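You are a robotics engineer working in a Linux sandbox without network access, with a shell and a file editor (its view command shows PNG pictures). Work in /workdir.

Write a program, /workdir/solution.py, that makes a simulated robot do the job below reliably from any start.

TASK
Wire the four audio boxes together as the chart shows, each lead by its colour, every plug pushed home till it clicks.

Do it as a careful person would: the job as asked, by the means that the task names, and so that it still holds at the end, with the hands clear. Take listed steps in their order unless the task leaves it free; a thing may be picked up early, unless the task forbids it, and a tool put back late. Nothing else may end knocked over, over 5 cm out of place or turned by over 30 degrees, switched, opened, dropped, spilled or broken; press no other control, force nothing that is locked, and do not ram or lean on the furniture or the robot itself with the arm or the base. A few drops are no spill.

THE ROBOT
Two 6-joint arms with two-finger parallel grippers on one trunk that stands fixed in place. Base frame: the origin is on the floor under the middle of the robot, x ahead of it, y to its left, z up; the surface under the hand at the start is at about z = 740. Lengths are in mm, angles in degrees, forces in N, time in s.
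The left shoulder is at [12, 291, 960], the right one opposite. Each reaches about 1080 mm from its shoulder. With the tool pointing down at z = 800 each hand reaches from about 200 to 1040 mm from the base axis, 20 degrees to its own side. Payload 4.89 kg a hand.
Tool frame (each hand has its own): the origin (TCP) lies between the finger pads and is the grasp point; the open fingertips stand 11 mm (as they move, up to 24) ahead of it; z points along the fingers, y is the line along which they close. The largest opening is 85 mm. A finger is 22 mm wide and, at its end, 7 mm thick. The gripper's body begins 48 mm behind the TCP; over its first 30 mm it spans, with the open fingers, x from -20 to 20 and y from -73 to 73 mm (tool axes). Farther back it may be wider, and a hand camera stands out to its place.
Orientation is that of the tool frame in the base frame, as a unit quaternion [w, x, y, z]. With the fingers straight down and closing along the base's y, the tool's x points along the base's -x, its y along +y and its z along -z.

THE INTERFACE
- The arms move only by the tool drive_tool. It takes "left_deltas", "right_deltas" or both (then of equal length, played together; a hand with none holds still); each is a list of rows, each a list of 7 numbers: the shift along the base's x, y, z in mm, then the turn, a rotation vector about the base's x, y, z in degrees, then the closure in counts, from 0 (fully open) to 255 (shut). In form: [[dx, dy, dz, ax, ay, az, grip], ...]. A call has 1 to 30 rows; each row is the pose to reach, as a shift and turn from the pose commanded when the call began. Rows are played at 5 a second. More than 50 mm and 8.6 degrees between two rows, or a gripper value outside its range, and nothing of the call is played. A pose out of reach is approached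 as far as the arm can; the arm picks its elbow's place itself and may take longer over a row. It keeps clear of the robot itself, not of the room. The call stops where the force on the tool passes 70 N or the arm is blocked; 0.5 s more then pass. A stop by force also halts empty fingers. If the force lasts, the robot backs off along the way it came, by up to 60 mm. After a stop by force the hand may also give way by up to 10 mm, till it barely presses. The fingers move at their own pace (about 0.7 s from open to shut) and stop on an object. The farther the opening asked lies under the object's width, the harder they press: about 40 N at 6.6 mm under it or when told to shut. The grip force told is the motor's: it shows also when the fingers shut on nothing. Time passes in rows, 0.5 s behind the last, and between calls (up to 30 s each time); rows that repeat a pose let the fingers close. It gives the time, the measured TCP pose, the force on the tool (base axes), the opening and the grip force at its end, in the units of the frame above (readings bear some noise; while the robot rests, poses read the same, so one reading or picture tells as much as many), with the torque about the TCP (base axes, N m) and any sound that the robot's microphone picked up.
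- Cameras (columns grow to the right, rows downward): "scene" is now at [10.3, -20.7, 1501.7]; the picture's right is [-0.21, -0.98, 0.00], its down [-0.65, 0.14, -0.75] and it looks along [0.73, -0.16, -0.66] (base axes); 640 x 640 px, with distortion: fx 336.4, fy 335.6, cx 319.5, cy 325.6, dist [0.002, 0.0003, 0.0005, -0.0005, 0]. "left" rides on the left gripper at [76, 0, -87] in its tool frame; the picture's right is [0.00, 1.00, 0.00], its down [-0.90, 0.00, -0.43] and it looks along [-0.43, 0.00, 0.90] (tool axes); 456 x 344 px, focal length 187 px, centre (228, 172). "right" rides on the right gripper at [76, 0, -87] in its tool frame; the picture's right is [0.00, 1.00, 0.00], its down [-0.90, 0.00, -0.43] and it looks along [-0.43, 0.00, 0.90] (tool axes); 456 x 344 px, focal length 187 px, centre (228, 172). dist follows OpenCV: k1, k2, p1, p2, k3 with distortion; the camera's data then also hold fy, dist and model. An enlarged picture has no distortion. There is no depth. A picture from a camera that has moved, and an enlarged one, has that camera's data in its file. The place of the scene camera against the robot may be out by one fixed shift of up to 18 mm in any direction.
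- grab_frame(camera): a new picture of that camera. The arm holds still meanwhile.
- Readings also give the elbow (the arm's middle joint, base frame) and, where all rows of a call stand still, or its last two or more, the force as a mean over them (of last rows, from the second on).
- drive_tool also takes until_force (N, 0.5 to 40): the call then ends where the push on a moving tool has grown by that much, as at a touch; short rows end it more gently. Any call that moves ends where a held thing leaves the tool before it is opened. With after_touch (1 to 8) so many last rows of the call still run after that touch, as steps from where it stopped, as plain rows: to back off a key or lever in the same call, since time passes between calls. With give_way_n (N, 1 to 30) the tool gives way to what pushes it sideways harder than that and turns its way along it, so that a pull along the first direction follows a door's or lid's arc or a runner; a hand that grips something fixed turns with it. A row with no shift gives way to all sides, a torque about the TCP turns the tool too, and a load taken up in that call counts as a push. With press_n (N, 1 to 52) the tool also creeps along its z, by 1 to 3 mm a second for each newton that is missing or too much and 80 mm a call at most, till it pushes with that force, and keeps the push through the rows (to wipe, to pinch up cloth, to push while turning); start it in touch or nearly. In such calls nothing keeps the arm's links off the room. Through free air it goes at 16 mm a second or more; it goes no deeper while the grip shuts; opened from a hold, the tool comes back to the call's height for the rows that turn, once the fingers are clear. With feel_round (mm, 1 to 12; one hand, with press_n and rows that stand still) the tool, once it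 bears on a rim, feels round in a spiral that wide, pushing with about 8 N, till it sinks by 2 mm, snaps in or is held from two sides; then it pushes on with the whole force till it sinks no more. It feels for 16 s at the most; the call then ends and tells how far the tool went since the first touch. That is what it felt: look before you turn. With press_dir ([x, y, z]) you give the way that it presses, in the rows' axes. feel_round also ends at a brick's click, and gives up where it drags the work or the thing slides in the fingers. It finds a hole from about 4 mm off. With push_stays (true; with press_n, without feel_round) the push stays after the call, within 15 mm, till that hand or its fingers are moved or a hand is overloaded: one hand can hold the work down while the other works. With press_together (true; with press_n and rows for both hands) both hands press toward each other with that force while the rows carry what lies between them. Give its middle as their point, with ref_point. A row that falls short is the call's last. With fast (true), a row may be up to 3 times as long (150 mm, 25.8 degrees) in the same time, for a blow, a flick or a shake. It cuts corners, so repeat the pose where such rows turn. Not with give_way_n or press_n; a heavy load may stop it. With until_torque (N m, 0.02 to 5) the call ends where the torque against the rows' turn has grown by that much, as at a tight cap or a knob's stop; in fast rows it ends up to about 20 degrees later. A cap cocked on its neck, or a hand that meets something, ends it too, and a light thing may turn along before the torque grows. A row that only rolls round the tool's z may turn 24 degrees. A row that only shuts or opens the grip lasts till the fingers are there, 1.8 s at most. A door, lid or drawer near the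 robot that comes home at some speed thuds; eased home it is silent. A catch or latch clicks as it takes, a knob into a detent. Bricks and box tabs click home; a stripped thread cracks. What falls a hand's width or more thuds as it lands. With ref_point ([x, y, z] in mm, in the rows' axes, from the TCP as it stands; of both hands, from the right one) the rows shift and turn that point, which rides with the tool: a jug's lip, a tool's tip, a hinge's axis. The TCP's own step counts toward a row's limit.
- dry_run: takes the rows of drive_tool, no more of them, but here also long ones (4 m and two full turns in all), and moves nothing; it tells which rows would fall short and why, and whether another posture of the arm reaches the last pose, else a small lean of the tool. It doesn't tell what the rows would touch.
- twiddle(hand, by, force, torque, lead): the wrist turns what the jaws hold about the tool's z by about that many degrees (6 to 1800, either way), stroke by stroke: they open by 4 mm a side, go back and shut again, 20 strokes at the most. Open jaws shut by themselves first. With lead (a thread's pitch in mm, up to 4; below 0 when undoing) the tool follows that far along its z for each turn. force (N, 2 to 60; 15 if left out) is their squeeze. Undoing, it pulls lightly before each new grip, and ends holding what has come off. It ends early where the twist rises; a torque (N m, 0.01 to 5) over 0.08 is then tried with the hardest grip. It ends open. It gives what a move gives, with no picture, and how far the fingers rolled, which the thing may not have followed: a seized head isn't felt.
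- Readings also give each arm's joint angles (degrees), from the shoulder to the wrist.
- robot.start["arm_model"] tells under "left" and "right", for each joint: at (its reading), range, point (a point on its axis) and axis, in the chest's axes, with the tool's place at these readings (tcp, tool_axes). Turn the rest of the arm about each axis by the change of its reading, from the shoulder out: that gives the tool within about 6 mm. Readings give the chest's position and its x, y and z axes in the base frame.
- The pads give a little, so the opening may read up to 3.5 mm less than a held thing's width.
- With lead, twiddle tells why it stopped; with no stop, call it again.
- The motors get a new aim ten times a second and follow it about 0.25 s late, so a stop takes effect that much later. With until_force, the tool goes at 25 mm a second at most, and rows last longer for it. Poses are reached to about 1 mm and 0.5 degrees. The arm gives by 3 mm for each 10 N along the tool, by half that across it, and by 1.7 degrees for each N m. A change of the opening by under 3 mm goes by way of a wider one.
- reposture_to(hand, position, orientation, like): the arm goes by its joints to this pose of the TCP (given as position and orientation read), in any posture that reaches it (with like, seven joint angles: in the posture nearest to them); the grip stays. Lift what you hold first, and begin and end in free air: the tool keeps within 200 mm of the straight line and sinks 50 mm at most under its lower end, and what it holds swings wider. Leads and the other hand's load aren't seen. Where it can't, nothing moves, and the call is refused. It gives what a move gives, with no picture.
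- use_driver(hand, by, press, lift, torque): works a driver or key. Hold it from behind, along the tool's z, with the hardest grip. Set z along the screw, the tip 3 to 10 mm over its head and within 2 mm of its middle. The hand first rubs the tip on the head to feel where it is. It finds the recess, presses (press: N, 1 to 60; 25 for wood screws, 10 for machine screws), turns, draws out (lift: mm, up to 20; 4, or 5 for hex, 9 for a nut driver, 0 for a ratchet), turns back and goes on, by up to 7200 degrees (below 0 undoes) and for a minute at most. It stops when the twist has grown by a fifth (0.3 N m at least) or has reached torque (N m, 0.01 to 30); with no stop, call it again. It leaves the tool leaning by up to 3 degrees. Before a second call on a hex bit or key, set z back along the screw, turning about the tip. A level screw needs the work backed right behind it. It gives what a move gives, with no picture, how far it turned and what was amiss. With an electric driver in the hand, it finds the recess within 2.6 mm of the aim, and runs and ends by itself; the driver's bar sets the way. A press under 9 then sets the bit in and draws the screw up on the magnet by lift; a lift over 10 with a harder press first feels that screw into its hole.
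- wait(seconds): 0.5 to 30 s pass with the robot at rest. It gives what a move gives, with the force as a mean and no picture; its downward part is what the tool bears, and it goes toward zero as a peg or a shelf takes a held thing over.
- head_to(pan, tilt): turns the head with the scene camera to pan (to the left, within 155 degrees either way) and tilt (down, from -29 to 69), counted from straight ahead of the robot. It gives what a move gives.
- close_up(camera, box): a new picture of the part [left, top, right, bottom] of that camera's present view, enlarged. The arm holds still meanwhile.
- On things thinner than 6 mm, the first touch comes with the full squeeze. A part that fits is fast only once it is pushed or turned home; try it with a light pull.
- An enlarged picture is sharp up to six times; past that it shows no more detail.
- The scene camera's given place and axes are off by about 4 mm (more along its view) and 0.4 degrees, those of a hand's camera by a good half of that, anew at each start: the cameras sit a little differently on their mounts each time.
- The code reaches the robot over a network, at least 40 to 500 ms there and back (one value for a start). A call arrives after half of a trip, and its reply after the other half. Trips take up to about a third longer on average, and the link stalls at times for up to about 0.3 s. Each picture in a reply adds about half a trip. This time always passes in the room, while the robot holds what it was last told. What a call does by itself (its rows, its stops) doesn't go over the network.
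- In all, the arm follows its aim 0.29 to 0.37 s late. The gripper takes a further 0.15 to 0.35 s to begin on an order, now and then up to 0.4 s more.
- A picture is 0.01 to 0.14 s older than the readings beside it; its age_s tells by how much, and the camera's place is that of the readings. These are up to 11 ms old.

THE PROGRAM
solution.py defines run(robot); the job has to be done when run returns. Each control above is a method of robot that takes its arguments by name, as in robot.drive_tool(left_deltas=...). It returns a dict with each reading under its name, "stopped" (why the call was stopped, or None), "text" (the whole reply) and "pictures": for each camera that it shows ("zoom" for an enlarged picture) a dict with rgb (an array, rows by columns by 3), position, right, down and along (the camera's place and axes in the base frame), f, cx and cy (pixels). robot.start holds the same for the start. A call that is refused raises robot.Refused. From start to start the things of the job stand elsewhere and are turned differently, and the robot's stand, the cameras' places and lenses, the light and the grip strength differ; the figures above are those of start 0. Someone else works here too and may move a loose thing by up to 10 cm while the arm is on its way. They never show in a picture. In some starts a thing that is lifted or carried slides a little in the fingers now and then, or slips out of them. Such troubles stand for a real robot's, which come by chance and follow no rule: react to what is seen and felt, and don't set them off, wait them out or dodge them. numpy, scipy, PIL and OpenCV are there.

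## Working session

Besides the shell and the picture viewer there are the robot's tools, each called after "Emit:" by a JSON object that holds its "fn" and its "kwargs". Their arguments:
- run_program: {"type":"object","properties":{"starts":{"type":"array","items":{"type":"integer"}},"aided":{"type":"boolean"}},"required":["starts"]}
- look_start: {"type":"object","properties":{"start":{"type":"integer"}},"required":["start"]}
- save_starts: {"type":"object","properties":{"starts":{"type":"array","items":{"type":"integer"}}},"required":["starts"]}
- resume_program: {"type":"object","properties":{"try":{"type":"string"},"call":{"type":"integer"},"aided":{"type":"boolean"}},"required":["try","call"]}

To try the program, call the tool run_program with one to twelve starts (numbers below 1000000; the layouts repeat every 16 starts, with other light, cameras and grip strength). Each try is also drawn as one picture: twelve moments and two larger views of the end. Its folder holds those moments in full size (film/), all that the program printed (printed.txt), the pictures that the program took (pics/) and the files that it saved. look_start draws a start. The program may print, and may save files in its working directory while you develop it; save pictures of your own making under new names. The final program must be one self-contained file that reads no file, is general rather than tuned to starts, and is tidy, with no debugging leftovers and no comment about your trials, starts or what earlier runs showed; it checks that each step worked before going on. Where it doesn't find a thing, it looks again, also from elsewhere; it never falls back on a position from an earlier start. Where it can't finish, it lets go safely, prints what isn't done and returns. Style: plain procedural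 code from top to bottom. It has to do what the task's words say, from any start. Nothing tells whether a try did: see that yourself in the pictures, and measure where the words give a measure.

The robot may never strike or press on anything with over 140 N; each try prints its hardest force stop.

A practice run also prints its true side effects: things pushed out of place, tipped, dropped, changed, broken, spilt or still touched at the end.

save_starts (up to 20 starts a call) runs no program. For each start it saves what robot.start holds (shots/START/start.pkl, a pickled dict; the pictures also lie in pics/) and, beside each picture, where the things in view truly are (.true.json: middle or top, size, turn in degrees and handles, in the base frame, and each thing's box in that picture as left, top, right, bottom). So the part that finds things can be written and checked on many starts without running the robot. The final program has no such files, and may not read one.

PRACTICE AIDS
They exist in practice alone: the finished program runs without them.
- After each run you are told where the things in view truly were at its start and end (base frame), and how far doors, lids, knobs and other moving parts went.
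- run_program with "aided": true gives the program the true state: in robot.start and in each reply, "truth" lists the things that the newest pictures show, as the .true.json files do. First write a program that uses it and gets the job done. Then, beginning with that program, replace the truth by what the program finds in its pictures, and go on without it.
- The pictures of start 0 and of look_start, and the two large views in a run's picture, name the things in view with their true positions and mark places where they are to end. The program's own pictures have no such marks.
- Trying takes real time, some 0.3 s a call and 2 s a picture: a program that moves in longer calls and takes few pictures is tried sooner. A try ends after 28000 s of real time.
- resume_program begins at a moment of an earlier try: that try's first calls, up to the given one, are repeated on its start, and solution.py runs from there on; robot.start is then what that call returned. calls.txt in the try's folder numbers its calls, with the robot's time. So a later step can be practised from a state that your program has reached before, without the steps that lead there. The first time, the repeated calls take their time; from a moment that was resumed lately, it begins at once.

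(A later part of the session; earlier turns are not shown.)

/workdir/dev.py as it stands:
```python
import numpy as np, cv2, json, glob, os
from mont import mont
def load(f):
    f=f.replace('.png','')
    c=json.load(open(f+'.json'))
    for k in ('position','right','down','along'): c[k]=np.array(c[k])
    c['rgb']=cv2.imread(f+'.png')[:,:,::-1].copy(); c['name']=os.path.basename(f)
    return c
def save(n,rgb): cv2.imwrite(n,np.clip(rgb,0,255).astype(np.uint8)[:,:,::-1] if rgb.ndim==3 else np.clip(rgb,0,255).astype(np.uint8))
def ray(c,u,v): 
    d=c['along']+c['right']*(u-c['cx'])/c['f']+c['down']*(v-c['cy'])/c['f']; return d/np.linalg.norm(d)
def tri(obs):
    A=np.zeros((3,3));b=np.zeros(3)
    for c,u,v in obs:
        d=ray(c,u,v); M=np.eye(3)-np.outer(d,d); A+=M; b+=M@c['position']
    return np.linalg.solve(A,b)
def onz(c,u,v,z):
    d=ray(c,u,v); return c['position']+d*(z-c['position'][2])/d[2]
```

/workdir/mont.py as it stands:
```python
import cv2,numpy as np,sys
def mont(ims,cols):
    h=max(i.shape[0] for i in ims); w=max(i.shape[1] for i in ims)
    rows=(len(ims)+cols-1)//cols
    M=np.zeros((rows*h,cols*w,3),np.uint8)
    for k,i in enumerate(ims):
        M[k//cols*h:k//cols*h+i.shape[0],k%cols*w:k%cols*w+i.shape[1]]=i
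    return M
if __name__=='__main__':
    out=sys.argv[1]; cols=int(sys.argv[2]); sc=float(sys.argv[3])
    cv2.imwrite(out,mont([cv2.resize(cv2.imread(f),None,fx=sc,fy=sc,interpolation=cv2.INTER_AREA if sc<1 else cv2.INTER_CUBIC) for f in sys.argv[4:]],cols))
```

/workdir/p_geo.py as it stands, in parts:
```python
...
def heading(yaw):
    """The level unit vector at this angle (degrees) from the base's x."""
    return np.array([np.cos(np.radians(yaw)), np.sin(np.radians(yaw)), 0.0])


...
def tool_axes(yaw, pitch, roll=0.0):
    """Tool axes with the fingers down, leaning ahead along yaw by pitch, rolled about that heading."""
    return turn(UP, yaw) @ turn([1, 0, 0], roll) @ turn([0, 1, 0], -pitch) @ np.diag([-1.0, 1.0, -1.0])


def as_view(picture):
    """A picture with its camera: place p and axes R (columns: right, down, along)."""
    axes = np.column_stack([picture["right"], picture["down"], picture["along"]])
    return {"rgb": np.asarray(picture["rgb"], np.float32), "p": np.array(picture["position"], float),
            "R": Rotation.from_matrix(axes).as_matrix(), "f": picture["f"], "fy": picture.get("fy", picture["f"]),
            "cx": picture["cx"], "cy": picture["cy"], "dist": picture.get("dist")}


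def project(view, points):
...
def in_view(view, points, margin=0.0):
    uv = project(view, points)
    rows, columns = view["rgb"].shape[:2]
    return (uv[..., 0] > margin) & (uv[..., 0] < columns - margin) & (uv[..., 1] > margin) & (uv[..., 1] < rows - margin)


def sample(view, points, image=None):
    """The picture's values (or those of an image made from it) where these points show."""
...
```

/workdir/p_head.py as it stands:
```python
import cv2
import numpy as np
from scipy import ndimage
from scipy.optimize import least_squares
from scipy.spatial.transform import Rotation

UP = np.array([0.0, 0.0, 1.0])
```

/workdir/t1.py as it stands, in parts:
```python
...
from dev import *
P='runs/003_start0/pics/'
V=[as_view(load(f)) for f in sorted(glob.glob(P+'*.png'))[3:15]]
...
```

```bash
cd /workdir; cat > p_box.py <<'E'
# ---------------------------------------------------------------- boxes and sockets

def socket_places(name, pose, height):
    """The middles of a box's sockets, left to right. A pose is x, y and the heading into the box."""
    count = len(BOXES[name])
    steps = (np.arange(count) - (count - 1) / 2) * SOCKET_STEP
    return np.array([pose[0], pose[1], height]) + steps[:, None] * heading(pose[2] - 90)


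def paint_of(rgb):
    """Tells white, red and yellow paint apart."""
    green, blue = rgb[..., 1] / (rgb[..., 0] + 1), rgb[..., 2] / (rgb[..., 0] + 1)
    return np.where(green < 0.52, "red", np.where(blue < 0.58 * green, "yellow", "white"))


def ring_scores(view, points, yaw):
    """For each colour, how well a socket's ring shows round each of these points (0 to 1)."""
    bright = np.log(view["rgb"][..., 0] + 8)
    side = heading(yaw - 90)
    scores = {colour: 0.0 for colour in PLUGS}
    paints = paint_of(view["rgb"])
    masks = np.dstack([cv2.dilate((paints == colour).astype(np.uint8), np.ones((2, 2))) for colour in PLUGS])
    masks = masks.astype(np.float32)
    for angle in np.radians(np.arange(0, 360, 30)):
        out = np.cos(angle) * side + np.sin(angle) * UP
        inner, band, outer = (sample(view, points + r * out, bright) for r in (6.0, RING_RADIUS, 12.5))
        contrast = np.clip(band - np.maximum(inner, outer), 0.0, 0.45) / (0.45 * 12)
        painted = sample(view, points + RING_RADIUS * out, masks)
        for k, colour in enumerate(PLUGS):
            scores[colour] = scores[colour] + contrast * painted[..., k]
    return scores


def search_box(view, name, guess, height, reach, swing):
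    """The pose near a guess at which the box's rings show best, and their mean score."""
    count = len(BOXES[name])
    span = int(reach + count * SOCKET_STEP / 2)
    depth = int(reach + count * SOCKET_STEP / 2 * np.sin(np.radians(swing))) + 1
    across, ahead = np.meshgrid(np.arange(-span, span + 1.0), np.arange(-depth, depth + 1.0))
    grid = np.array([guess[0], guess[1], height]) + across[..., None] * heading(guess[2] - 90) \
        + ahead[..., None] * heading(guess[2])
    scores = ring_scores(view, grid, guess[2])
    near = (np.abs(across) <= reach) & (np.abs(ahead) <= reach)
    best = (-1.0, guess)
    for angle in sorted(np.arange(-swing, swing + 0.1, 1.0), key=abs):
        total = 0.0
        for k, colour in enumerate(BOXES[name]):
            step = (k - (count - 1) / 2) * SOCKET_STEP
            shift = np.float32([[1, 0, -step * np.cos(np.radians(angle))], [0, 1, -step * np.sin(np.radians(angle))]])
            total = total + cv2.warpAffine(np.float32(scores[colour]), shift, across.shape[::-1])
        total = cv2.GaussianBlur(total, (0, 0), 0.7) * near / count
        spot = np.unravel_index(total.argmax(), total.shape)
        if total[spot] > best[0]:
            best = (float(total[spot]), np.array([grid[spot][0], grid[spot][1], guess[2] + angle]))
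    return best[1], best[0]


def ring_rays(view, name, pose, height):
    """Rays (camera axes) through the middle line of the painted rings, and the socket that each belongs to."""
    angles = np.radians(np.arange(0, 360, 10))
    out = np.cos(angles)[:, None] * heading(pose[2] - 90) + np.sin(angles)[:, None] * UP
    radii = np.arange(5.2, 13.35, 0.1)
    rays, owners = [], []
    for k, middle in enumerate(socket_places(name, pose, height)):
        points = middle + out[:, None] * radii[:, None]
        colours = sample(view, points)
        for direction, line, seen in zip(out, colours, in_view(view, points, 2).all(1)):
            level = line[:, 0]
            peak = int(ndimage.uniform_filter1d(level, 21).argmax())
            if not seen or not 18 <= peak <= len(radii) - 19 or paint_of(line[peak]) != BOXES[name][k]:
                continue
            top, low_in, low_out = level[peak - 5:peak + 6].mean(), level[:peak].min(), level[peak:].min()
            if top + 8 < 1.4 * (max(low_in, low_out) + 8):
                continue
            edges = []
            for way, low in ((-1, low_in), (1, low_out)):
                run = level[peak::way] - (top + low) / 2
                i = int(np.argmax(run < 0))
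                if i > 0:
                    edges.append(radii[peak] + way * 0.1 * (i - 1 + run[i - 1] / (run[i - 1] - run[i])))
            if len(edges) == 2 and 1.7 < edges[1] - edges[0] < 3.7:
                rays.append((middle + direction * np.mean(edges) - view["p"]) @ view["R"])
                owners.append(k)
    return np.reshape(rays, (-1, 3)), np.array(owners, int)


def ring_misfit(place, axes, rays, owners, name, pose, height):
    """How far (mm, on the box's front) each ray passes from its ring's middle line."""
    middles = socket_places(name, pose, height)[owners]
    normal, directions = heading(pose[2]), rays @ axes.T
    hits = place + directions * (((middles - place) @ normal) / (directions @ normal))[:, None]
    return np.linalg.norm(hits - middles, axis=1) - RING_RADIUS


def fit_box(view, name, pose, height):
    """Refines a box's pose in one picture. Also gives, for each socket, the share of its ring that agrees."""
    start, agreed = np.array(pose, float), np.zeros(len(BOXES[name]))
    for _ in range(3):
        rays, owners = ring_rays(view, name, pose, height)
        if len(rays) < 12:
            return start, agreed * 0

        def misfit(x):
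            return np.r_[ring_misfit(view["p"], view["R"], rays, owners, name, x, height), 0.05 * (x - start)]

        fit = least_squares(misfit, pose, loss="soft_l1", f_scale=0.15)
        pose = fit.x
        agreed = np.bincount(owners[np.abs(fit.fun[:len(rays)]) < 0.5], minlength=len(agreed)) / 36
    return pose, agreed


def corrected(view, mount):
    """The view with the camera's error on its mount (turn in degrees, shift in mm, camera axes) taken out."""
    return dict(view, R=view["R"] @ Rotation.from_rotvec(mount[:3], degrees=True).as_matrix(),
                p=view["p"] + view["R"] @ mount[3:])


E
cat >> p_head.py <<'E'
BOXES = {"converter": ("white", "red"), "tone control": ("white", "red", "white", "red", "yellow"),
         "headphone amp": ("white", "red", "yellow"), "battery": ("yellow", "yellow")}
PLUGS = {"white": 0, "red": 0, "yellow": 0}
SOCKET_STEP = 36.0
RING_RADIUS = 9.25
E
cat > t4.py <<'E'
for f in ('p_head','p_geo','p_box'): exec(open(f+'.py').read())
from dev import *
import time
P='runs/003_start0/pics/'
V=[as_view(load(f)) for f in sorted(glob.glob(P+'*.png'))[3:]]
G={'converter':[957,-42,-43],'tone control':[835,-176,-45],'headphone amp':[701,-310,-45],'battery':[588,-397,-50]}
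obs=[]
for i,v in enumerate(V):
    for n,g in G.items():
        if in_view(v,socket_places(n,g,766),10).sum()<2: continue
        t=time.time()
        p,s=search_box(v,n,g,766,15,6); p2,a=fit_box(v,n,p,766)
        print(i,n,p.round(1),round(s,2),p2.round(2),a.round(1),round(time.time()-t,2))
        if a.max()>.6: obs.append((v,n,*ring_rays(v,n,p2,766)))
names=list(G)
def res(x,pri=True):
    out=[]
    for v,n,rays,ow in obs:
        k=names.index(n); c=corrected(v,x[:6]); out.append(ring_misfit(c['p'],c['R'],rays,ow,n,x[6+4*k:9+4*k],x[9+4*k])+9.25-x[-1])
    return np.concatenate(out+[x[:3]*.3,x[3:6]*.03]) if pri else out
x0=np.r_[np.zeros(6),np.concatenate([G[n]+[766] for n in names]),9.25]
r=least_squares(res,x0,loss='soft_l1',f_scale=.15)
print(r.x[:6].round(2),r.x[6:-1].reshape(4,4).round(2),r.x[-1],[round(float(np.median(abs(o))),2) for o in res(r.x,False)])
print(np.sqrt(np.diag(np.linalg.inv(r.jac.T@r.jac))).round(2)*.1)
E
python3 t4.py
```

```text
0 headphone amp [ 701.7 -310.7  -45. ] 0.48 [ 701.78 -310.31  -44.77] [0.  0.5 1. ] 0.12
0 battery [ 588.1 -395.6  -50. ] 0.79 [ 588.07 -396.17  -49.42] [1. 1.] 0.11
1 battery [ 588.1 -395.6  -50. ] 0.64 [ 588.2  -396.13  -49.21] [0.9 0.6] 0.1
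2 headphone amp [ 701.7 -310.7  -45. ] 0.89 [ 701.87 -310.74  -44.9 ] [0.9 1.  0.8] 0.11
3 headphone amp [ 701.7 -310.7  -45. ] 0.88 [ 701.86 -310.61  -44.95] [1. 1. 1.] 0.14
4 tone control [ 836.4 -176.   -45. ] 0.83 [ 836.27 -176.17  -44.85] [0.9 0.7 1.  1.  0.8] 0.2
4 headphone amp [ 701.  -311.4  -45. ] 0.6 [ 701.17 -311.29  -45.26] [1.  0.9 0. ] 0.12
5 tone control [ 836.4 -176.   -45. ] 0.54 [ 836.24 -176.21  -44.84] [0. 0. 1. 1. 1.] 0.16
6 converter [957.7 -42.7 -43. ] 0.65 [957.17 -42.61 -41.66] [0.6 0.8] 0.07
6 tone control [ 835.7 -176.7  -45. ] 0.9 [ 836.08 -176.56  -45.12] [0.9 1.  1.  1.  1. ] 0.19
7 tone control [ 835.7 -176.7  -45. ] 0.72 [ 836.19 -176.52  -45.04] [1.  1.  1.  0.8 0. ] 0.18
8 converter [956.3 -41.3 -43. ] 0.37 [957.08 -41.66 -41.66] [0.9 0. ] 0.09
8 tone control [ 835.7 -175.3  -45. ] 0.77 [ 835.89 -175.8   -44.91] [0.9 1.  1.  1.  0.3] 0.19
9 converter [955.6 -42.  -43. ] 0.48 [956.65 -41.78 -41.84] [0.7 0.4] 0.1
9 tone control [ 835.7 -175.3  -45. ] 0.53 [ 836.11 -175.72  -44.79] [1. 1. 1. 0. 0.] 0.16
10 converter [956.3 -42.7 -43. ] 0.47 [956.59 -43.   -41.78] [0.8 0.2] 0.09
10 tone control [ 835.7 -176.7  -45. ] 0.7 [ 835.9  -176.59  -44.92] [0.5 0.8 1.  0.7 0.3] 0.18
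10 headphone amp [ 701.  -311.4  -45. ] 0.62 [ 701.13 -311.37  -45.13] [0.9 0.2 0.4] 0.12
12 headphone amp [ 702.4 -311.4  -45. ] 0.77 [ 702.07 -311.26  -44.93] [0.6 0.9 1. ] 0.13
12 battery [ 588.8 -396.4  -50. ] 0.89 [ 588.7  -396.79  -49.6 ] [1.  0.9] 0.1
14 headphone amp [ 702.4 -311.4  -45. ] 0.77 [ 702.04 -311.33  -44.96] [0.6 0.9 1. ] 0.13
14 battery [ 588.8 -396.4  -50. ] 0.45 [ 588.7  -396.74  -49.51] [0.  0.6] 0.1
[-0.    0.03 -0.02 -1.19 -0.9  -0.06] [[ 954.54  -43.19  -41.92  766.14]
 [ 834.5  -176.4   -44.97  766.1 ]
 [ 700.13 -310.75  -44.95  766.18]
 [ 586.77 -396.05  -49.44  766.33]] 9.307757559774522 [0.31, 0.15, 0.06, 0.06, 0.08, 0.08, 0.07, 0.03, 0.06, 0.05, 0.04, 0.08, 0.08, 0.06, 0.07, 0.1, 0.15, 0.12, 0.06, 0.27, 0.06, 0.22]
[0.01  0.005 0.003 0.027 0.044 0.026 0.089 0.035 0.034 0.061 0.02  0.022
 0.007 0.038 0.022 0.025 0.011 0.033 0.026 0.042 0.028 0.067 0.003]
```

```bash
cd /workdir; cat > p_exp.py <<'E'
S={}
def show(r,h,tag=''):
    R=q2R(r[h+'_orientation']); hd=heading(-45)
    F=np.array(r[h+'_force'])
    ex=[l[:150] for l in r['text'].split('\n') if not l.startswith(('left','right','clock','chest','head'))]
    print(tag,r['clock'],r[h+'_position'],'F(a,l,z)',np.round([F@hd,F@heading(45),F[2]],1).tolist(),'w',r[h+'_grip_width'],r[h+'_finger_force'],ex or '')
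def q2R(q): return Rotation.from_quat([q[1],q[2],q[3],q[0]]).as_matrix()
def pose(h): return np.array(S['r'][h+'_position']),q2R(S['r'][h+'_orientation'])
def rel(robot,h,d,rv=(0,0,0),g=None,step=40,hold=1,tag=None,**kw):
    g=S.get('g'+h,0) if g is None else g; S['g'+h]=g
    d=np.array(d,float); rv=np.array(rv,float)
    n=int(max(np.linalg.norm(d)/step,np.linalg.norm(rv)/7))+1
    rows=[[*(d*(i+1)/n),*(rv*(i+1)/n),g] for i in range(n)]
    rows+=[rows[-1]]*hold
    r=robot.drive_tool(**{h+'_deltas':[[float(x) for x in w] for w in rows]},**kw); S['r']=r
    if tag is not None: show(r,h,tag)
    return r
def move(robot,h,p,R,**kw):
    p0,R0=pose(h)
    return rel(robot,h,np.array(p)-p0,Rotation.from_matrix(R@R0.T).as_rotvec(degrees=True),**kw)
def settle(robot,h,p,R,n=3,**kw):
    for i in range(n):
        move(robot,h,p,R,**kw); p0,R0=pose(h)
        e=p0-p; a=Rotation.from_matrix(R@R0.T).as_rotvec(degrees=True)
        print('   err',e.round(1),a.round(1))
        if np.linalg.norm(e)<.35: break
def grab(robot,h): return as_view(robot.grab_frame(camera=h)['pictures'][h])
def zoom(robot,h,c,P,k):
    u,v=project(c,P); H,W=c['rgb'].shape[:2]; w=W/k/2; hh=H/k/2
    u=np.clip(u,w,W-w); v=np.clip(v,hh,H-hh)
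    return as_view(robot.close_up(camera=h,box=[int(u-w),int(v-hh),int(u-w)+int(2*w),int(v-hh)+int(2*hh)])['pictures']['zoom'])
E
cat p_head.py p_geo.py p_box.py p_exp.py > solution.py; cat >> solution.py <<'E'
def run(robot):
    S['r']=robot.start; h='right'
    move(robot,'left',[480,380,1100],tool_axes(0,0))
    for pit,g in ((0,217),(25,170),(25,217)):
        R=tool_axes(-45,pit)
        move(robot,h,[575,-290,800],R,g=g); settle(robot,h,[575,-290,772],R)
        rel(robot,h,[0,0,-15],step=1,until_force=4,tag='touch'); rel(robot,h,[0,0,0],hold=2,tag='rest')
        rel(robot,h,[0,0,-1],hold=2,tag='-1'); rel(robot,h,[0,0,-1],hold=2,tag='-1')
        rel(robot,h,[0,0,25])
    hd=heading(-49); R=tool_axes(-49,25)
    B=np.array([780,-153,746.5])-11*hd
    # plug middle in tool frame
    o=np.array([3.,0,17.5])
    P=B-R@o
    print('grasp tcp',P)
    move(robot,h,[575,-290,850],R,g=170)
    move(robot,h,P+[0,0,60],R); c=grab(robot,h)
    settle(robot,h,P+[0,0,10],R); c=grab(robot,h)
    settle(robot,h,P,R,step=5); show(S['r'],h,'down')
    rel(robot,h,[0,0,0],g=255,hold=3,tag='shut')
    c=grab(robot,h); zoom(robot,h,c,B+15*hd,3)
    rel(robot,h,[0,0,30],step=10,tag='lift')
    c=grab(robot,h); zoom(robot,h,c,B+15*hd+30*UP,3); zoom(robot,h,c,B+15*hd+30*UP,5)
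    Sk=socket_places('tone control',[834.5,-176.4,-44.97],766.1)[3]; hd=heading(-44.97); R=tool_axes(-44.97,25)
    P=Sk-hd*(45+6)-R@o
    settle(robot,h,P,R,step=10)
    c=grab(robot,h); zoom(robot,h,c,Sk-20*hd,3)
    rel(robot,h,hd*4,step=2,hold=2,tag='4')
    for i in range(20):
        r=rel(robot,h,hd*2,step=2,hold=2,tag=str(6+2*i))
        if np.linalg.norm(r[h+'_force'])>40: break
    c=grab(robot,h); zoom(robot,h,c,Sk-20*hd,3)
    rel(robot,h,-hd*4,step=2,hold=2,tag='back')
    rel(robot,h,-hd*2,step=2,hold=2,tag='back')
    rel(robot,h,[0,0,0],g=185,hold=2,tag='open')
    rel(robot,h,[0,0,60]-hd*10,step=15)
    c=grab(robot,h); zoom(robot,h,c,Sk-20*hd,3)
    move(robot,h,[430,-620,1100],tool_axes(0,0))
    c=grab(robot,'scene'); zoom(robot,'scene',c,Sk-50*hd,5)
E
```

```text
(no output)
```

Emit:
{"fn": "run_program", "kwargs": {"starts": [0]}}

```text
start 0: the program ran to its end; ended at 124 s after 82 calls; force stops 0; side effects: none; picture: runs/006_start0/film.png
truly, at the start (base frame, mm): white signal lead middle [778.0, -10.0, 743.0]; white jack plug middle [856.0, -83.0, 746.0], turned -145.0 degrees; white jack plug middle [820.0, -108.0, 746.0], turned -145.0 degrees; red signal lead middle [775.0, 75.0, 743.0]; red jack plug middle [869.0, 23.0, 746.0], turned -131.0 degrees; red jack plug middle [841.0, -10.0, 746.0], turned -131.0 degrees; white signal lead middle [595.0, -138.0, 744.0]; white jack plug middle [697.0, -184.0, 746.0], turned -124.0 degrees; white jack plug middle [664.0, -214.0, 746.0], turned -123.0 degrees; red signal lead middle [694.0, -87.0, 743.0]; red jack plug middle [780.0, -153.0, 746.0], turned -139.0 degrees; red jack plug middle [746.0, -182.0, 746.0], turned -139.0 degrees; yellow power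 lead middle [481.0, -248.0, 742.0]; yellow power plug middle [544.0, -346.0, 746.0], turned -158.0 degrees; yellow power plug middle [504.0, -362.0, 746.0], turned -158.0 degrees; yellow power lead middle [506.0, -111.0, 742.0]
truly, at the end (base frame, mm): white signal lead middle [778.0, -10.0, 743.0]; white jack plug middle [856.0, -83.0, 746.0], turned -145.0 degrees; white jack plug middle [820.0, -108.0, 746.0], turned -145.0 degrees; red signal lead middle [775.0, 75.0, 743.0]; red jack plug middle [869.0, 23.0, 746.0], turned -131.0 degrees; red jack plug middle [841.0, -10.0, 746.0], turned -131.0 degrees; white signal lead middle [595.0, -138.0, 744.0]; white jack plug middle [697.0, -184.0, 746.0], turned -124.0 degrees; white jack plug middle [664.0, -214.0, 746.0], turned -123.0 degrees; red signal lead middle [722.0, -120.0, 748.0]; red jack plug middle [807.0, -200.0, 766.0], turned -135.0 degrees; red jack plug middle [754.0, -210.0, 746.0], turned -140.0 degrees; yellow power lead middle [481.0, -248.0, 742.0]; yellow power plug middle [544.0, -346.0, 746.0], turned -158.0 degrees; yellow power plug middle [504.0, -362.0, 746.0], turned -158.0 degrees; yellow power lead middle [506.0, -111.0, 742.0]
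.3] w 13.3 0.0 
-1 45.1 [574.4, -290.1, 766.6] F(a,l,z) [-0.1, -1.1, 2.9] w 13.3 0.4 
-1 46.6 [574.4, -290.1, 766.6] F(a,l,z) [-0.2, -0.6, 4.9] w 13.3 0.2 
grasp tcp [ 769.71503069 -141.16849624  763.62824106]
   err [-0.2  0.5  0.9] [0.1 0.  0.3]
   err [0.5 0.5 0.8] [ 0.1  0.1 -0.2]
   err [ 0.2 -1.  -0. ] [-0.5  0.2 -0.2]
   err [0.9 0.3 2.4] [0.1 0.1 0.3]
   err [1.  0.3 2.4] [0. 0. 0.]
   err [0.8 0.2 2.4] [-0.   0.2  0. ]
down 61.3 [770.5, -141.0, 766.0] F(a,l,z) [2.3, 1.1, 12.7] w 28.4 1.0 
shut 63.6 [769.4, -140.0, 766.4] F(a,l,z) [-2.3, -1.5, 15.3] w 12.9 40.1 
lift 66.4 [768.0, -141.2, 789.5] F(a,l,z) [-0.0, -0.6, 0.0] w 12.9 39.4 
   err [-0.4  0.4  0.5] [0.3 0.  0.2]
   err [ 0.5  0.4 -0.7] [-0.3  0.2 -0.4]
   err [ 0.6  0.4 -0.7] [0.2 0.1 0.1]
4 74.8 [772.9, -165.4, 783.2] F(a,l,z) [-0.1, -0.1, 0.0] w 12.9 39.5 
6 76.6 [774.3, -166.6, 783.3] F(a,l,z) [-2.2, 0.4, 0.6] w 12.9 40.0 
8 78.2 [774.7, -167.0, 783.8] F(a,l,z) [-4.0, 0.5, 1.7] w 12.9 39.9 
10 80.0 [775.1, -167.2, 784.3] F(a,l,z) [-9.3, -1.6, 2.8] w 12.9 39.1 
12 81.8 [778.3, -171.0, 785.2] F(a,l,z) [-2.0, -1.0, 4.0] w 12.9 39.8 
14 83.5 [780.0, -172.8, 785.4] F(a,l,z) [-2.4, -1.0, 4.2] w 12.9 39.8 
16 85.2 [781.2, -174.1, 785.6] F(a,l,z) [-2.5, -1.8, 4.8] w 12.9 40.1 
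18 86.9 [782.2, -174.9, 785.5] F(a,l,z) [-4.9, -1.5, 5.3] w 12.9 40.2 
20 88.6 [783.2, -175.8, 785.5] F(a,l,z) [-3.3, -1.3, 4.8] w 12.9 39.7 
22 90.4 [785.0, -177.5, 785.4] F(a,l,z) [-3.7, -2.2, 6.0] w 12.9 39.8 
24 92.1 [786.2, -179.1, 785.7] F(a,l,z) [-3.8, -2.3, 4.0] w 12.9 39.9 
26 93.8 [786.8, -179.9, 785.6] F(a,l,z) [-8.9, -2.0, 6.4] w 12.9 39.4 
28 95.5 [787.6, -180.4, 785.8] F(a,l,z) [-10.5, -2.9, 6.7] w 12.9 39.8 
30 97.2 [789.0, -182.1, 785.9] F(a,l,z) [-8.9, -1.3, 4.1] w 12.9 39.3 
32 99.0 [790.7, -183.8, 785.6] F(a,l,z) [-8.8, -1.8, 5.8] w 12.9 39.8 
34 100.7 [791.9, -184.9, 785.7] F(a,l,z) [-8.3, -2.8, 5.9] w 12.9 39.8 
36 102.4 [793.4, -186.1, 785.7] F(a,l,z) [-7.8, -2.5, 6.1] w 12.9 40.4 
38 104.1 [794.4, -187.1, 785.7] F(a,l,z) [-8.6, -1.7, 6.2] w 12.9 39.6 ['heard: snap']
40 105.8 [794.8, -187.9, 785.9] F(a,l,z) [-13.2, -2.5, 6.5] w 12.9 40.1 
42 107.6 [795.5, -188.4, 786.0] F(a,l,z) [-17.7, -3.3, 7.1] w 12.9 40.2 
44 109.3 [795.5, -188.4, 786.0] F(a,l,z) [-19.6, -5.2, 8.1] w 12.9 39.8 
back 112.0 [795.5, -188.4, 785.9] F(a,l,z) [-10.3, -3.3, 5.6] w 12.9 39.6 
back 113.7 [795.4, -188.3, 785.9] F(a,l,z) [-7.8, -2.6, 5.8] w 12.9 40.1 
open 116.0 [795.4, -188.3, 785.8] F(a,l,z) [0.1, -0.6, -0.2] w 23.6 0.1
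```

```bash
cd /workdir; head -22 runs/006_start0/printed.txt | cut -c1-130;  python3 mont.py v/a.png 4 1 $(ls runs/006_start0/pics/*.png | tail -n +4 | head -13 | tail -12); ls runs/006_start0/pics/*.png | tail -n +4 | xargs -n1 basename | xargs
```

```text
   err [-0.7 -0.6 -0.9] [0.  0.1 0.2]
   err [0.5 0.2 0.3] [ 0.   0.1 -0.4]
   err [-0.4  0.4  0.1] [-0.1 -0.5  0. ]
touch 12.9 [572.2, -289.0, 764.4] F(a,l,z) [-0.7, -0.0, 0.4] w 13.1 0.0 ["stopped in row 13 (right hand): the force on the tool ch
rest 14.4 [572.2, -289.0, 764.4] F(a,l,z) [-0.1, -0.3, 1.1] w 13.1 0.0 
-1 15.9 [572.2, -289.0, 764.3] F(a,l,z) [-0.1, -0.2, 2.0] w 13.1 0.0 
-1 17.4 [572.2, -288.9, 764.3] F(a,l,z) [-1.5, -0.8, 4.5] w 12.8 0.1 
   err [ 0.1  0.4 -1.2] [-0.2 -0.2  0. ]
   err [0.1 0.5 0.9] [ 0.4 -0.3  0. ]
   err [-0.3 -0.7 -0.2] [-0.1  0.3  0.1]
touch 27.5 [574.8, -291.5, 766.1] F(a,l,z) [-0.4, -0.4, -0.4] w 28.1 0.5 ["stopped in row 10 (right hand): the force on the tool c
rest 29.1 [574.8, -291.5, 766.2] F(a,l,z) [0.1, 1.3, 0.2] w 28.1 0.1 
-1 30.6 [574.9, -291.5, 766.1] F(a,l,z) [0.1, -0.5, 3.0] w 28.1 0.4 
-1 32.1 [574.9, -291.4, 766.0] F(a,l,z) [0.6, -0.7, 4.5] w 28.4 0.4 
   err [ 1.2 -0.4 -0.1] [ 0.3 -0.3 -0.5]
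   err [ 0.  -0.4  0.9] [-0.1  0.3  0.1]
   err [-0.1 -0.4  0.5] [-0.3 -0.1 -0. ]
touch 42.0 [574.3, -290.1, 766.6] F(a,l,z) [-0.4, -0.4, 0.4] w 13.3 0.1 ["stopped in row 9 (right hand): the force on the tool cha
rest 43.6 [574.4, -290.2, 766.6] F(a,l,z) [0.4, 0.0, 0.3] w 13.3 0.0 
-1 45.1 [574.4, -290.1, 766.6] F(a,l,z) [-0.1, -1.1, 2.9] w 13.3 0.4 
-1 46.6 [574.4, -290.1, 766.6] F(a,l,z) [-0.2, -0.6, 4.9] w 13.3 0.2 
grasp tcp [ 769.71503069 -141.16849624  763.62824106]
039_right.png 044_right.png 050_right.png 051_zoom.png 054_right.png 055_zoom.png 056_zoom.png 061_right.png 062_zoom.png 090_right.png 091_zoom.png 097_right.png 098_zoom.png 101_scene.png 102_zoom.png
```

View /workdir/v/a.png

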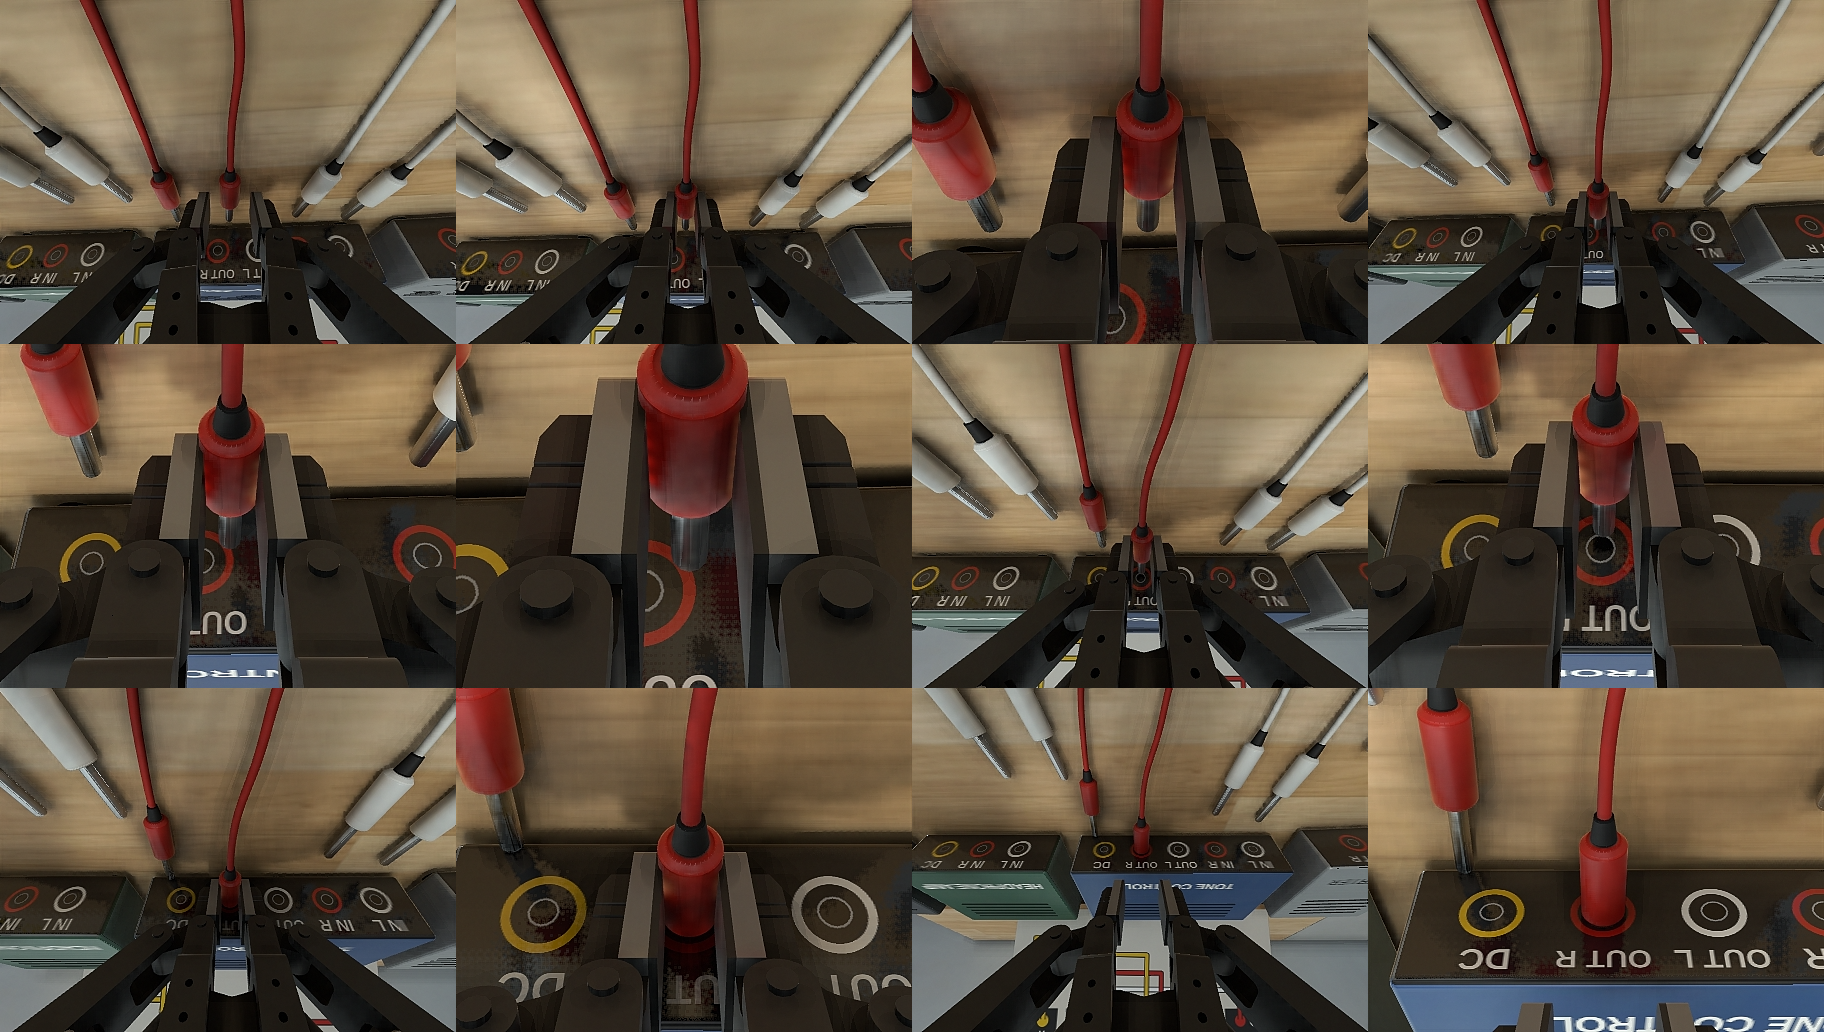

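```bash
cd /workdir; cat > t5.py <<'E'
for f in ('p_head','p_geo','p_box'): exec(open(f+'.py').read())
from dev import *
import pickle
rings=pickle.load(open('rings16.pkl','rb'))
ims=[]
for s in range(16):
    v=as_view(load(f'sz/{s}_1.png'))
    T={}
    for c in ['scene','left','right']:
        for t in json.load(open(f'shots/{s}/pics/000_{c}.true.json'))['things']:
            if 'plug' in t['name']: T[tuple(t['centre'])]=t
    B=[(t['name'].split()[0],np.array(t['centre'])-(11 if 'jack' in t['name'] else 1)*heading((t['yaw']+90+135)%180-135)) for t in T.values()]
    l=np.log(v['rgb']+4); u=l[...,0]-l[...,1]; w=l[...,1]-l[...,2]
    red=cv2.GaussianBlur(np.clip(u,0,1),(0,0),3); yel=cv2.GaussianBlur(np.clip(w,0,1),(0,0),3)
    dx,dy=np.meshgrid(np.arange(-35,35.),np.arange(-35,35.)); D=np.stack([dx,dy,0*dx],-1)
    sc=sum(sample(v,p+D,red if c=='red' else yel) for c,p in B if c!='white'); k=np.unravel_index(sc.argmax(),sc.shape); off=D[k]
    F=np.dstack([u,w,l[...,1]]).astype(np.float32)
    wood=np.median(np.concatenate([sample(v,p+D[::5,::5],F).reshape(-1,3) for c,p in B]),0)
    st={c:np.median([sample(v,(p+off)[None],F)[0] for cc,p in B if cc==c],0)-wood for c in PLUGS}
    R=rings[s]; far=R[np.argmax(R[:,1]-1000*(R[:,0]>1050))]
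    print(s,off[:2],'far',(far-off)[:2],'wood',wood.round(2),*[(c[0],st[c].round(2).tolist()) for c in st])
E
python3 t5.py | sed 's/np.float32//g' | python3 -c "
import sys,re
for l in sys.stdin: print(re.sub(r'(\d\.\d\d)\d+',r'\1',l),end='')"
```

```text
0 [11.  8.] far [972. -32.] wood [0.15 0.25 4.81] ('w', [-0.15, -0.20, 0.33]) ('r', [0.91, -0.15, -0.95]) ('y', [0.01, 0.87, 0.18])
1 [ -2. -12.] far [937. -75.] wood [0.14 0.27 4.8 ] ('w', [-0.15, -0.21, 0.31]) ('r', [1.14, -0.07, -1.28]) ('y', [0.01, 0.93, 0.15])
2 [ 12. -11.] far [972. -41.] wood [0.18 0.32 4.74] ('w', [-0.15, -0.23, 0.25]) ('r', [1.15, -0.07, -1.28]) ('y', [0.02, 1.41, 0.09])
3 [2. 3.] far [965. -85.] wood [0.16 0.25 4.99] ('w', [-0.15, -0.20, 0.23]) ('r', [0.93, -0.11, -1.15]) ('y', [0.02, 1.11, 0.10])
4 [ 16. -12.] far [1014.   12.] wood [0.15 0.24 5.21] ('w', [-0.15, -0.20, 0.21]) ('r', [1.05, -0.10, -1.23]) ('y', [0.03, 1.24, 0.05])
5 [  9. -19.] far [967. -21.] wood [0.12 0.24 5.07] ('w', [-0.15, -0.20, 0.25]) ('r', [0.98, -0.11, -1.13]) ('y', [0.03, 1.19, -0.0])
6 [-13. -20.] far [865.  -5.] wood [0.19 0.27 5.02] ('w', [-0.17, -0.23, 0.34]) ('r', [0.98, -0.17, -1.03]) ('y', [0.00, 0.88, 0.23])
7 [-7. -8.] far [ 935. -130.] wood [0.13 0.2  4.9 ] ('w', [-0.15, -0.20, 0.31]) ('r', [0.97, -0.15, -1.08]) ('y', [0.01, 0.92, 0.11])
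8 [ 9. 13.] far [972. -29.] wood [0.17 0.28 4.76] ('w', [-0.17, -0.21, 0.28]) ('r', [1.15, -0.05, -1.29]) ('y', [0.03, 1.27, 0.07])
9 [-3. 10.] far [935.  -1.] wood [0.15 0.23 5.03] ('w', [-0.15, -0.20, 0.28]) ('r', [0.87, -0.15, -0.97]) ('y', [0.02, 1.12, 0.11])
10 [22.  6.] far [1016.  -67.] wood [0.15 0.24 4.9 ] ('w', [-0.15, -0.20, 0.25]) ('r', [1.15, -0.09, -1.30]) ('y', [0.02, 0.92, 0.15])
11 [ 8. 11.] far [930.  14.] wood [0.14 0.28 4.84] ('w', [-0.15, -0.21, 0.25]) ('r', [1.11, -0.05, -1.33]) ('y', [0.02, 1.24, 0.12])
12 [8. 4.] far [1004.  -75.] wood [0.13 0.21 4.96] ('w', [-0.15, -0.20, 0.30]) ('r', [1.09, -0.11, -1.21]) ('y', [0.03, 1.17, 0.10])
13 [ 21. -12.] far [912. -45.] wood [0.16 0.27 5.06] ('w', [-0.12, -0.20, 0.14]) ('r', [0.92, -0.15, -1.02]) ('y', [0.02, 0.93, 0.07])
14 [  0. -23.] far [864. -74.] wood [0.12 0.22 5.06] ('w', [-0.15, -0.20, 0.25]) ('r', [1.02, -0.10, -1.14]) ('y', [0.02, 1.07, 0.05])
15 [-27.  -1.] far [1006. -146.] wood [0.12 0.19 4.94] ('w', [-0.15, -0.20, 0.28]) ('r', [1.15, -0.07, -1.28]) ('y', [0.00, 0.77, 0.18])
```

```bash
cd /workdir; cat > t6.py <<'E'
for f in ('p_head','p_geo','p_box'): exec(open(f+'.py').read())
from dev import *
M=np.array([0,.03,-.02,-1.19,-.9,-.06])
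ims=[]
for f,c,yaw in [('runs/003_start0/pics/022_zoom',[780,-153,746.5],-49.5),('runs/003_start0/pics/025_zoom',[544,-346,745.5],-68)]:
    v=corrected(as_view(load(f)),M); a,b=np.meshgrid(np.arange(-45,45,.1),np.arange(12,-12,-.1))
    im=sample(v,np.array(c)+a[...,None]*heading(yaw)+b[...,None]*heading(yaw+90)).astype(np.uint8).copy()
    for x in range(0,900,50): cv2.line(im,(x,0),(x,12),(0,0,255),1); cv2.putText(im,str(x//10-45),(x+2,24),0,.4,(0,0,255))
    ims.append(im); print(v['p'],(v['p']-c)@heading(yaw))
a=np.vstack(ims); b=load('runs/006_start0/pics/102_zoom')['rgb']
save('v/a.png',mont([a,b],2))
E
python3 t6.py
```

```text
[748.25141665 -92.14744524 926.06899219] -66.89170115934517
[ 530.18239682 -290.27000441  905.96652718] -56.848117381732315
```

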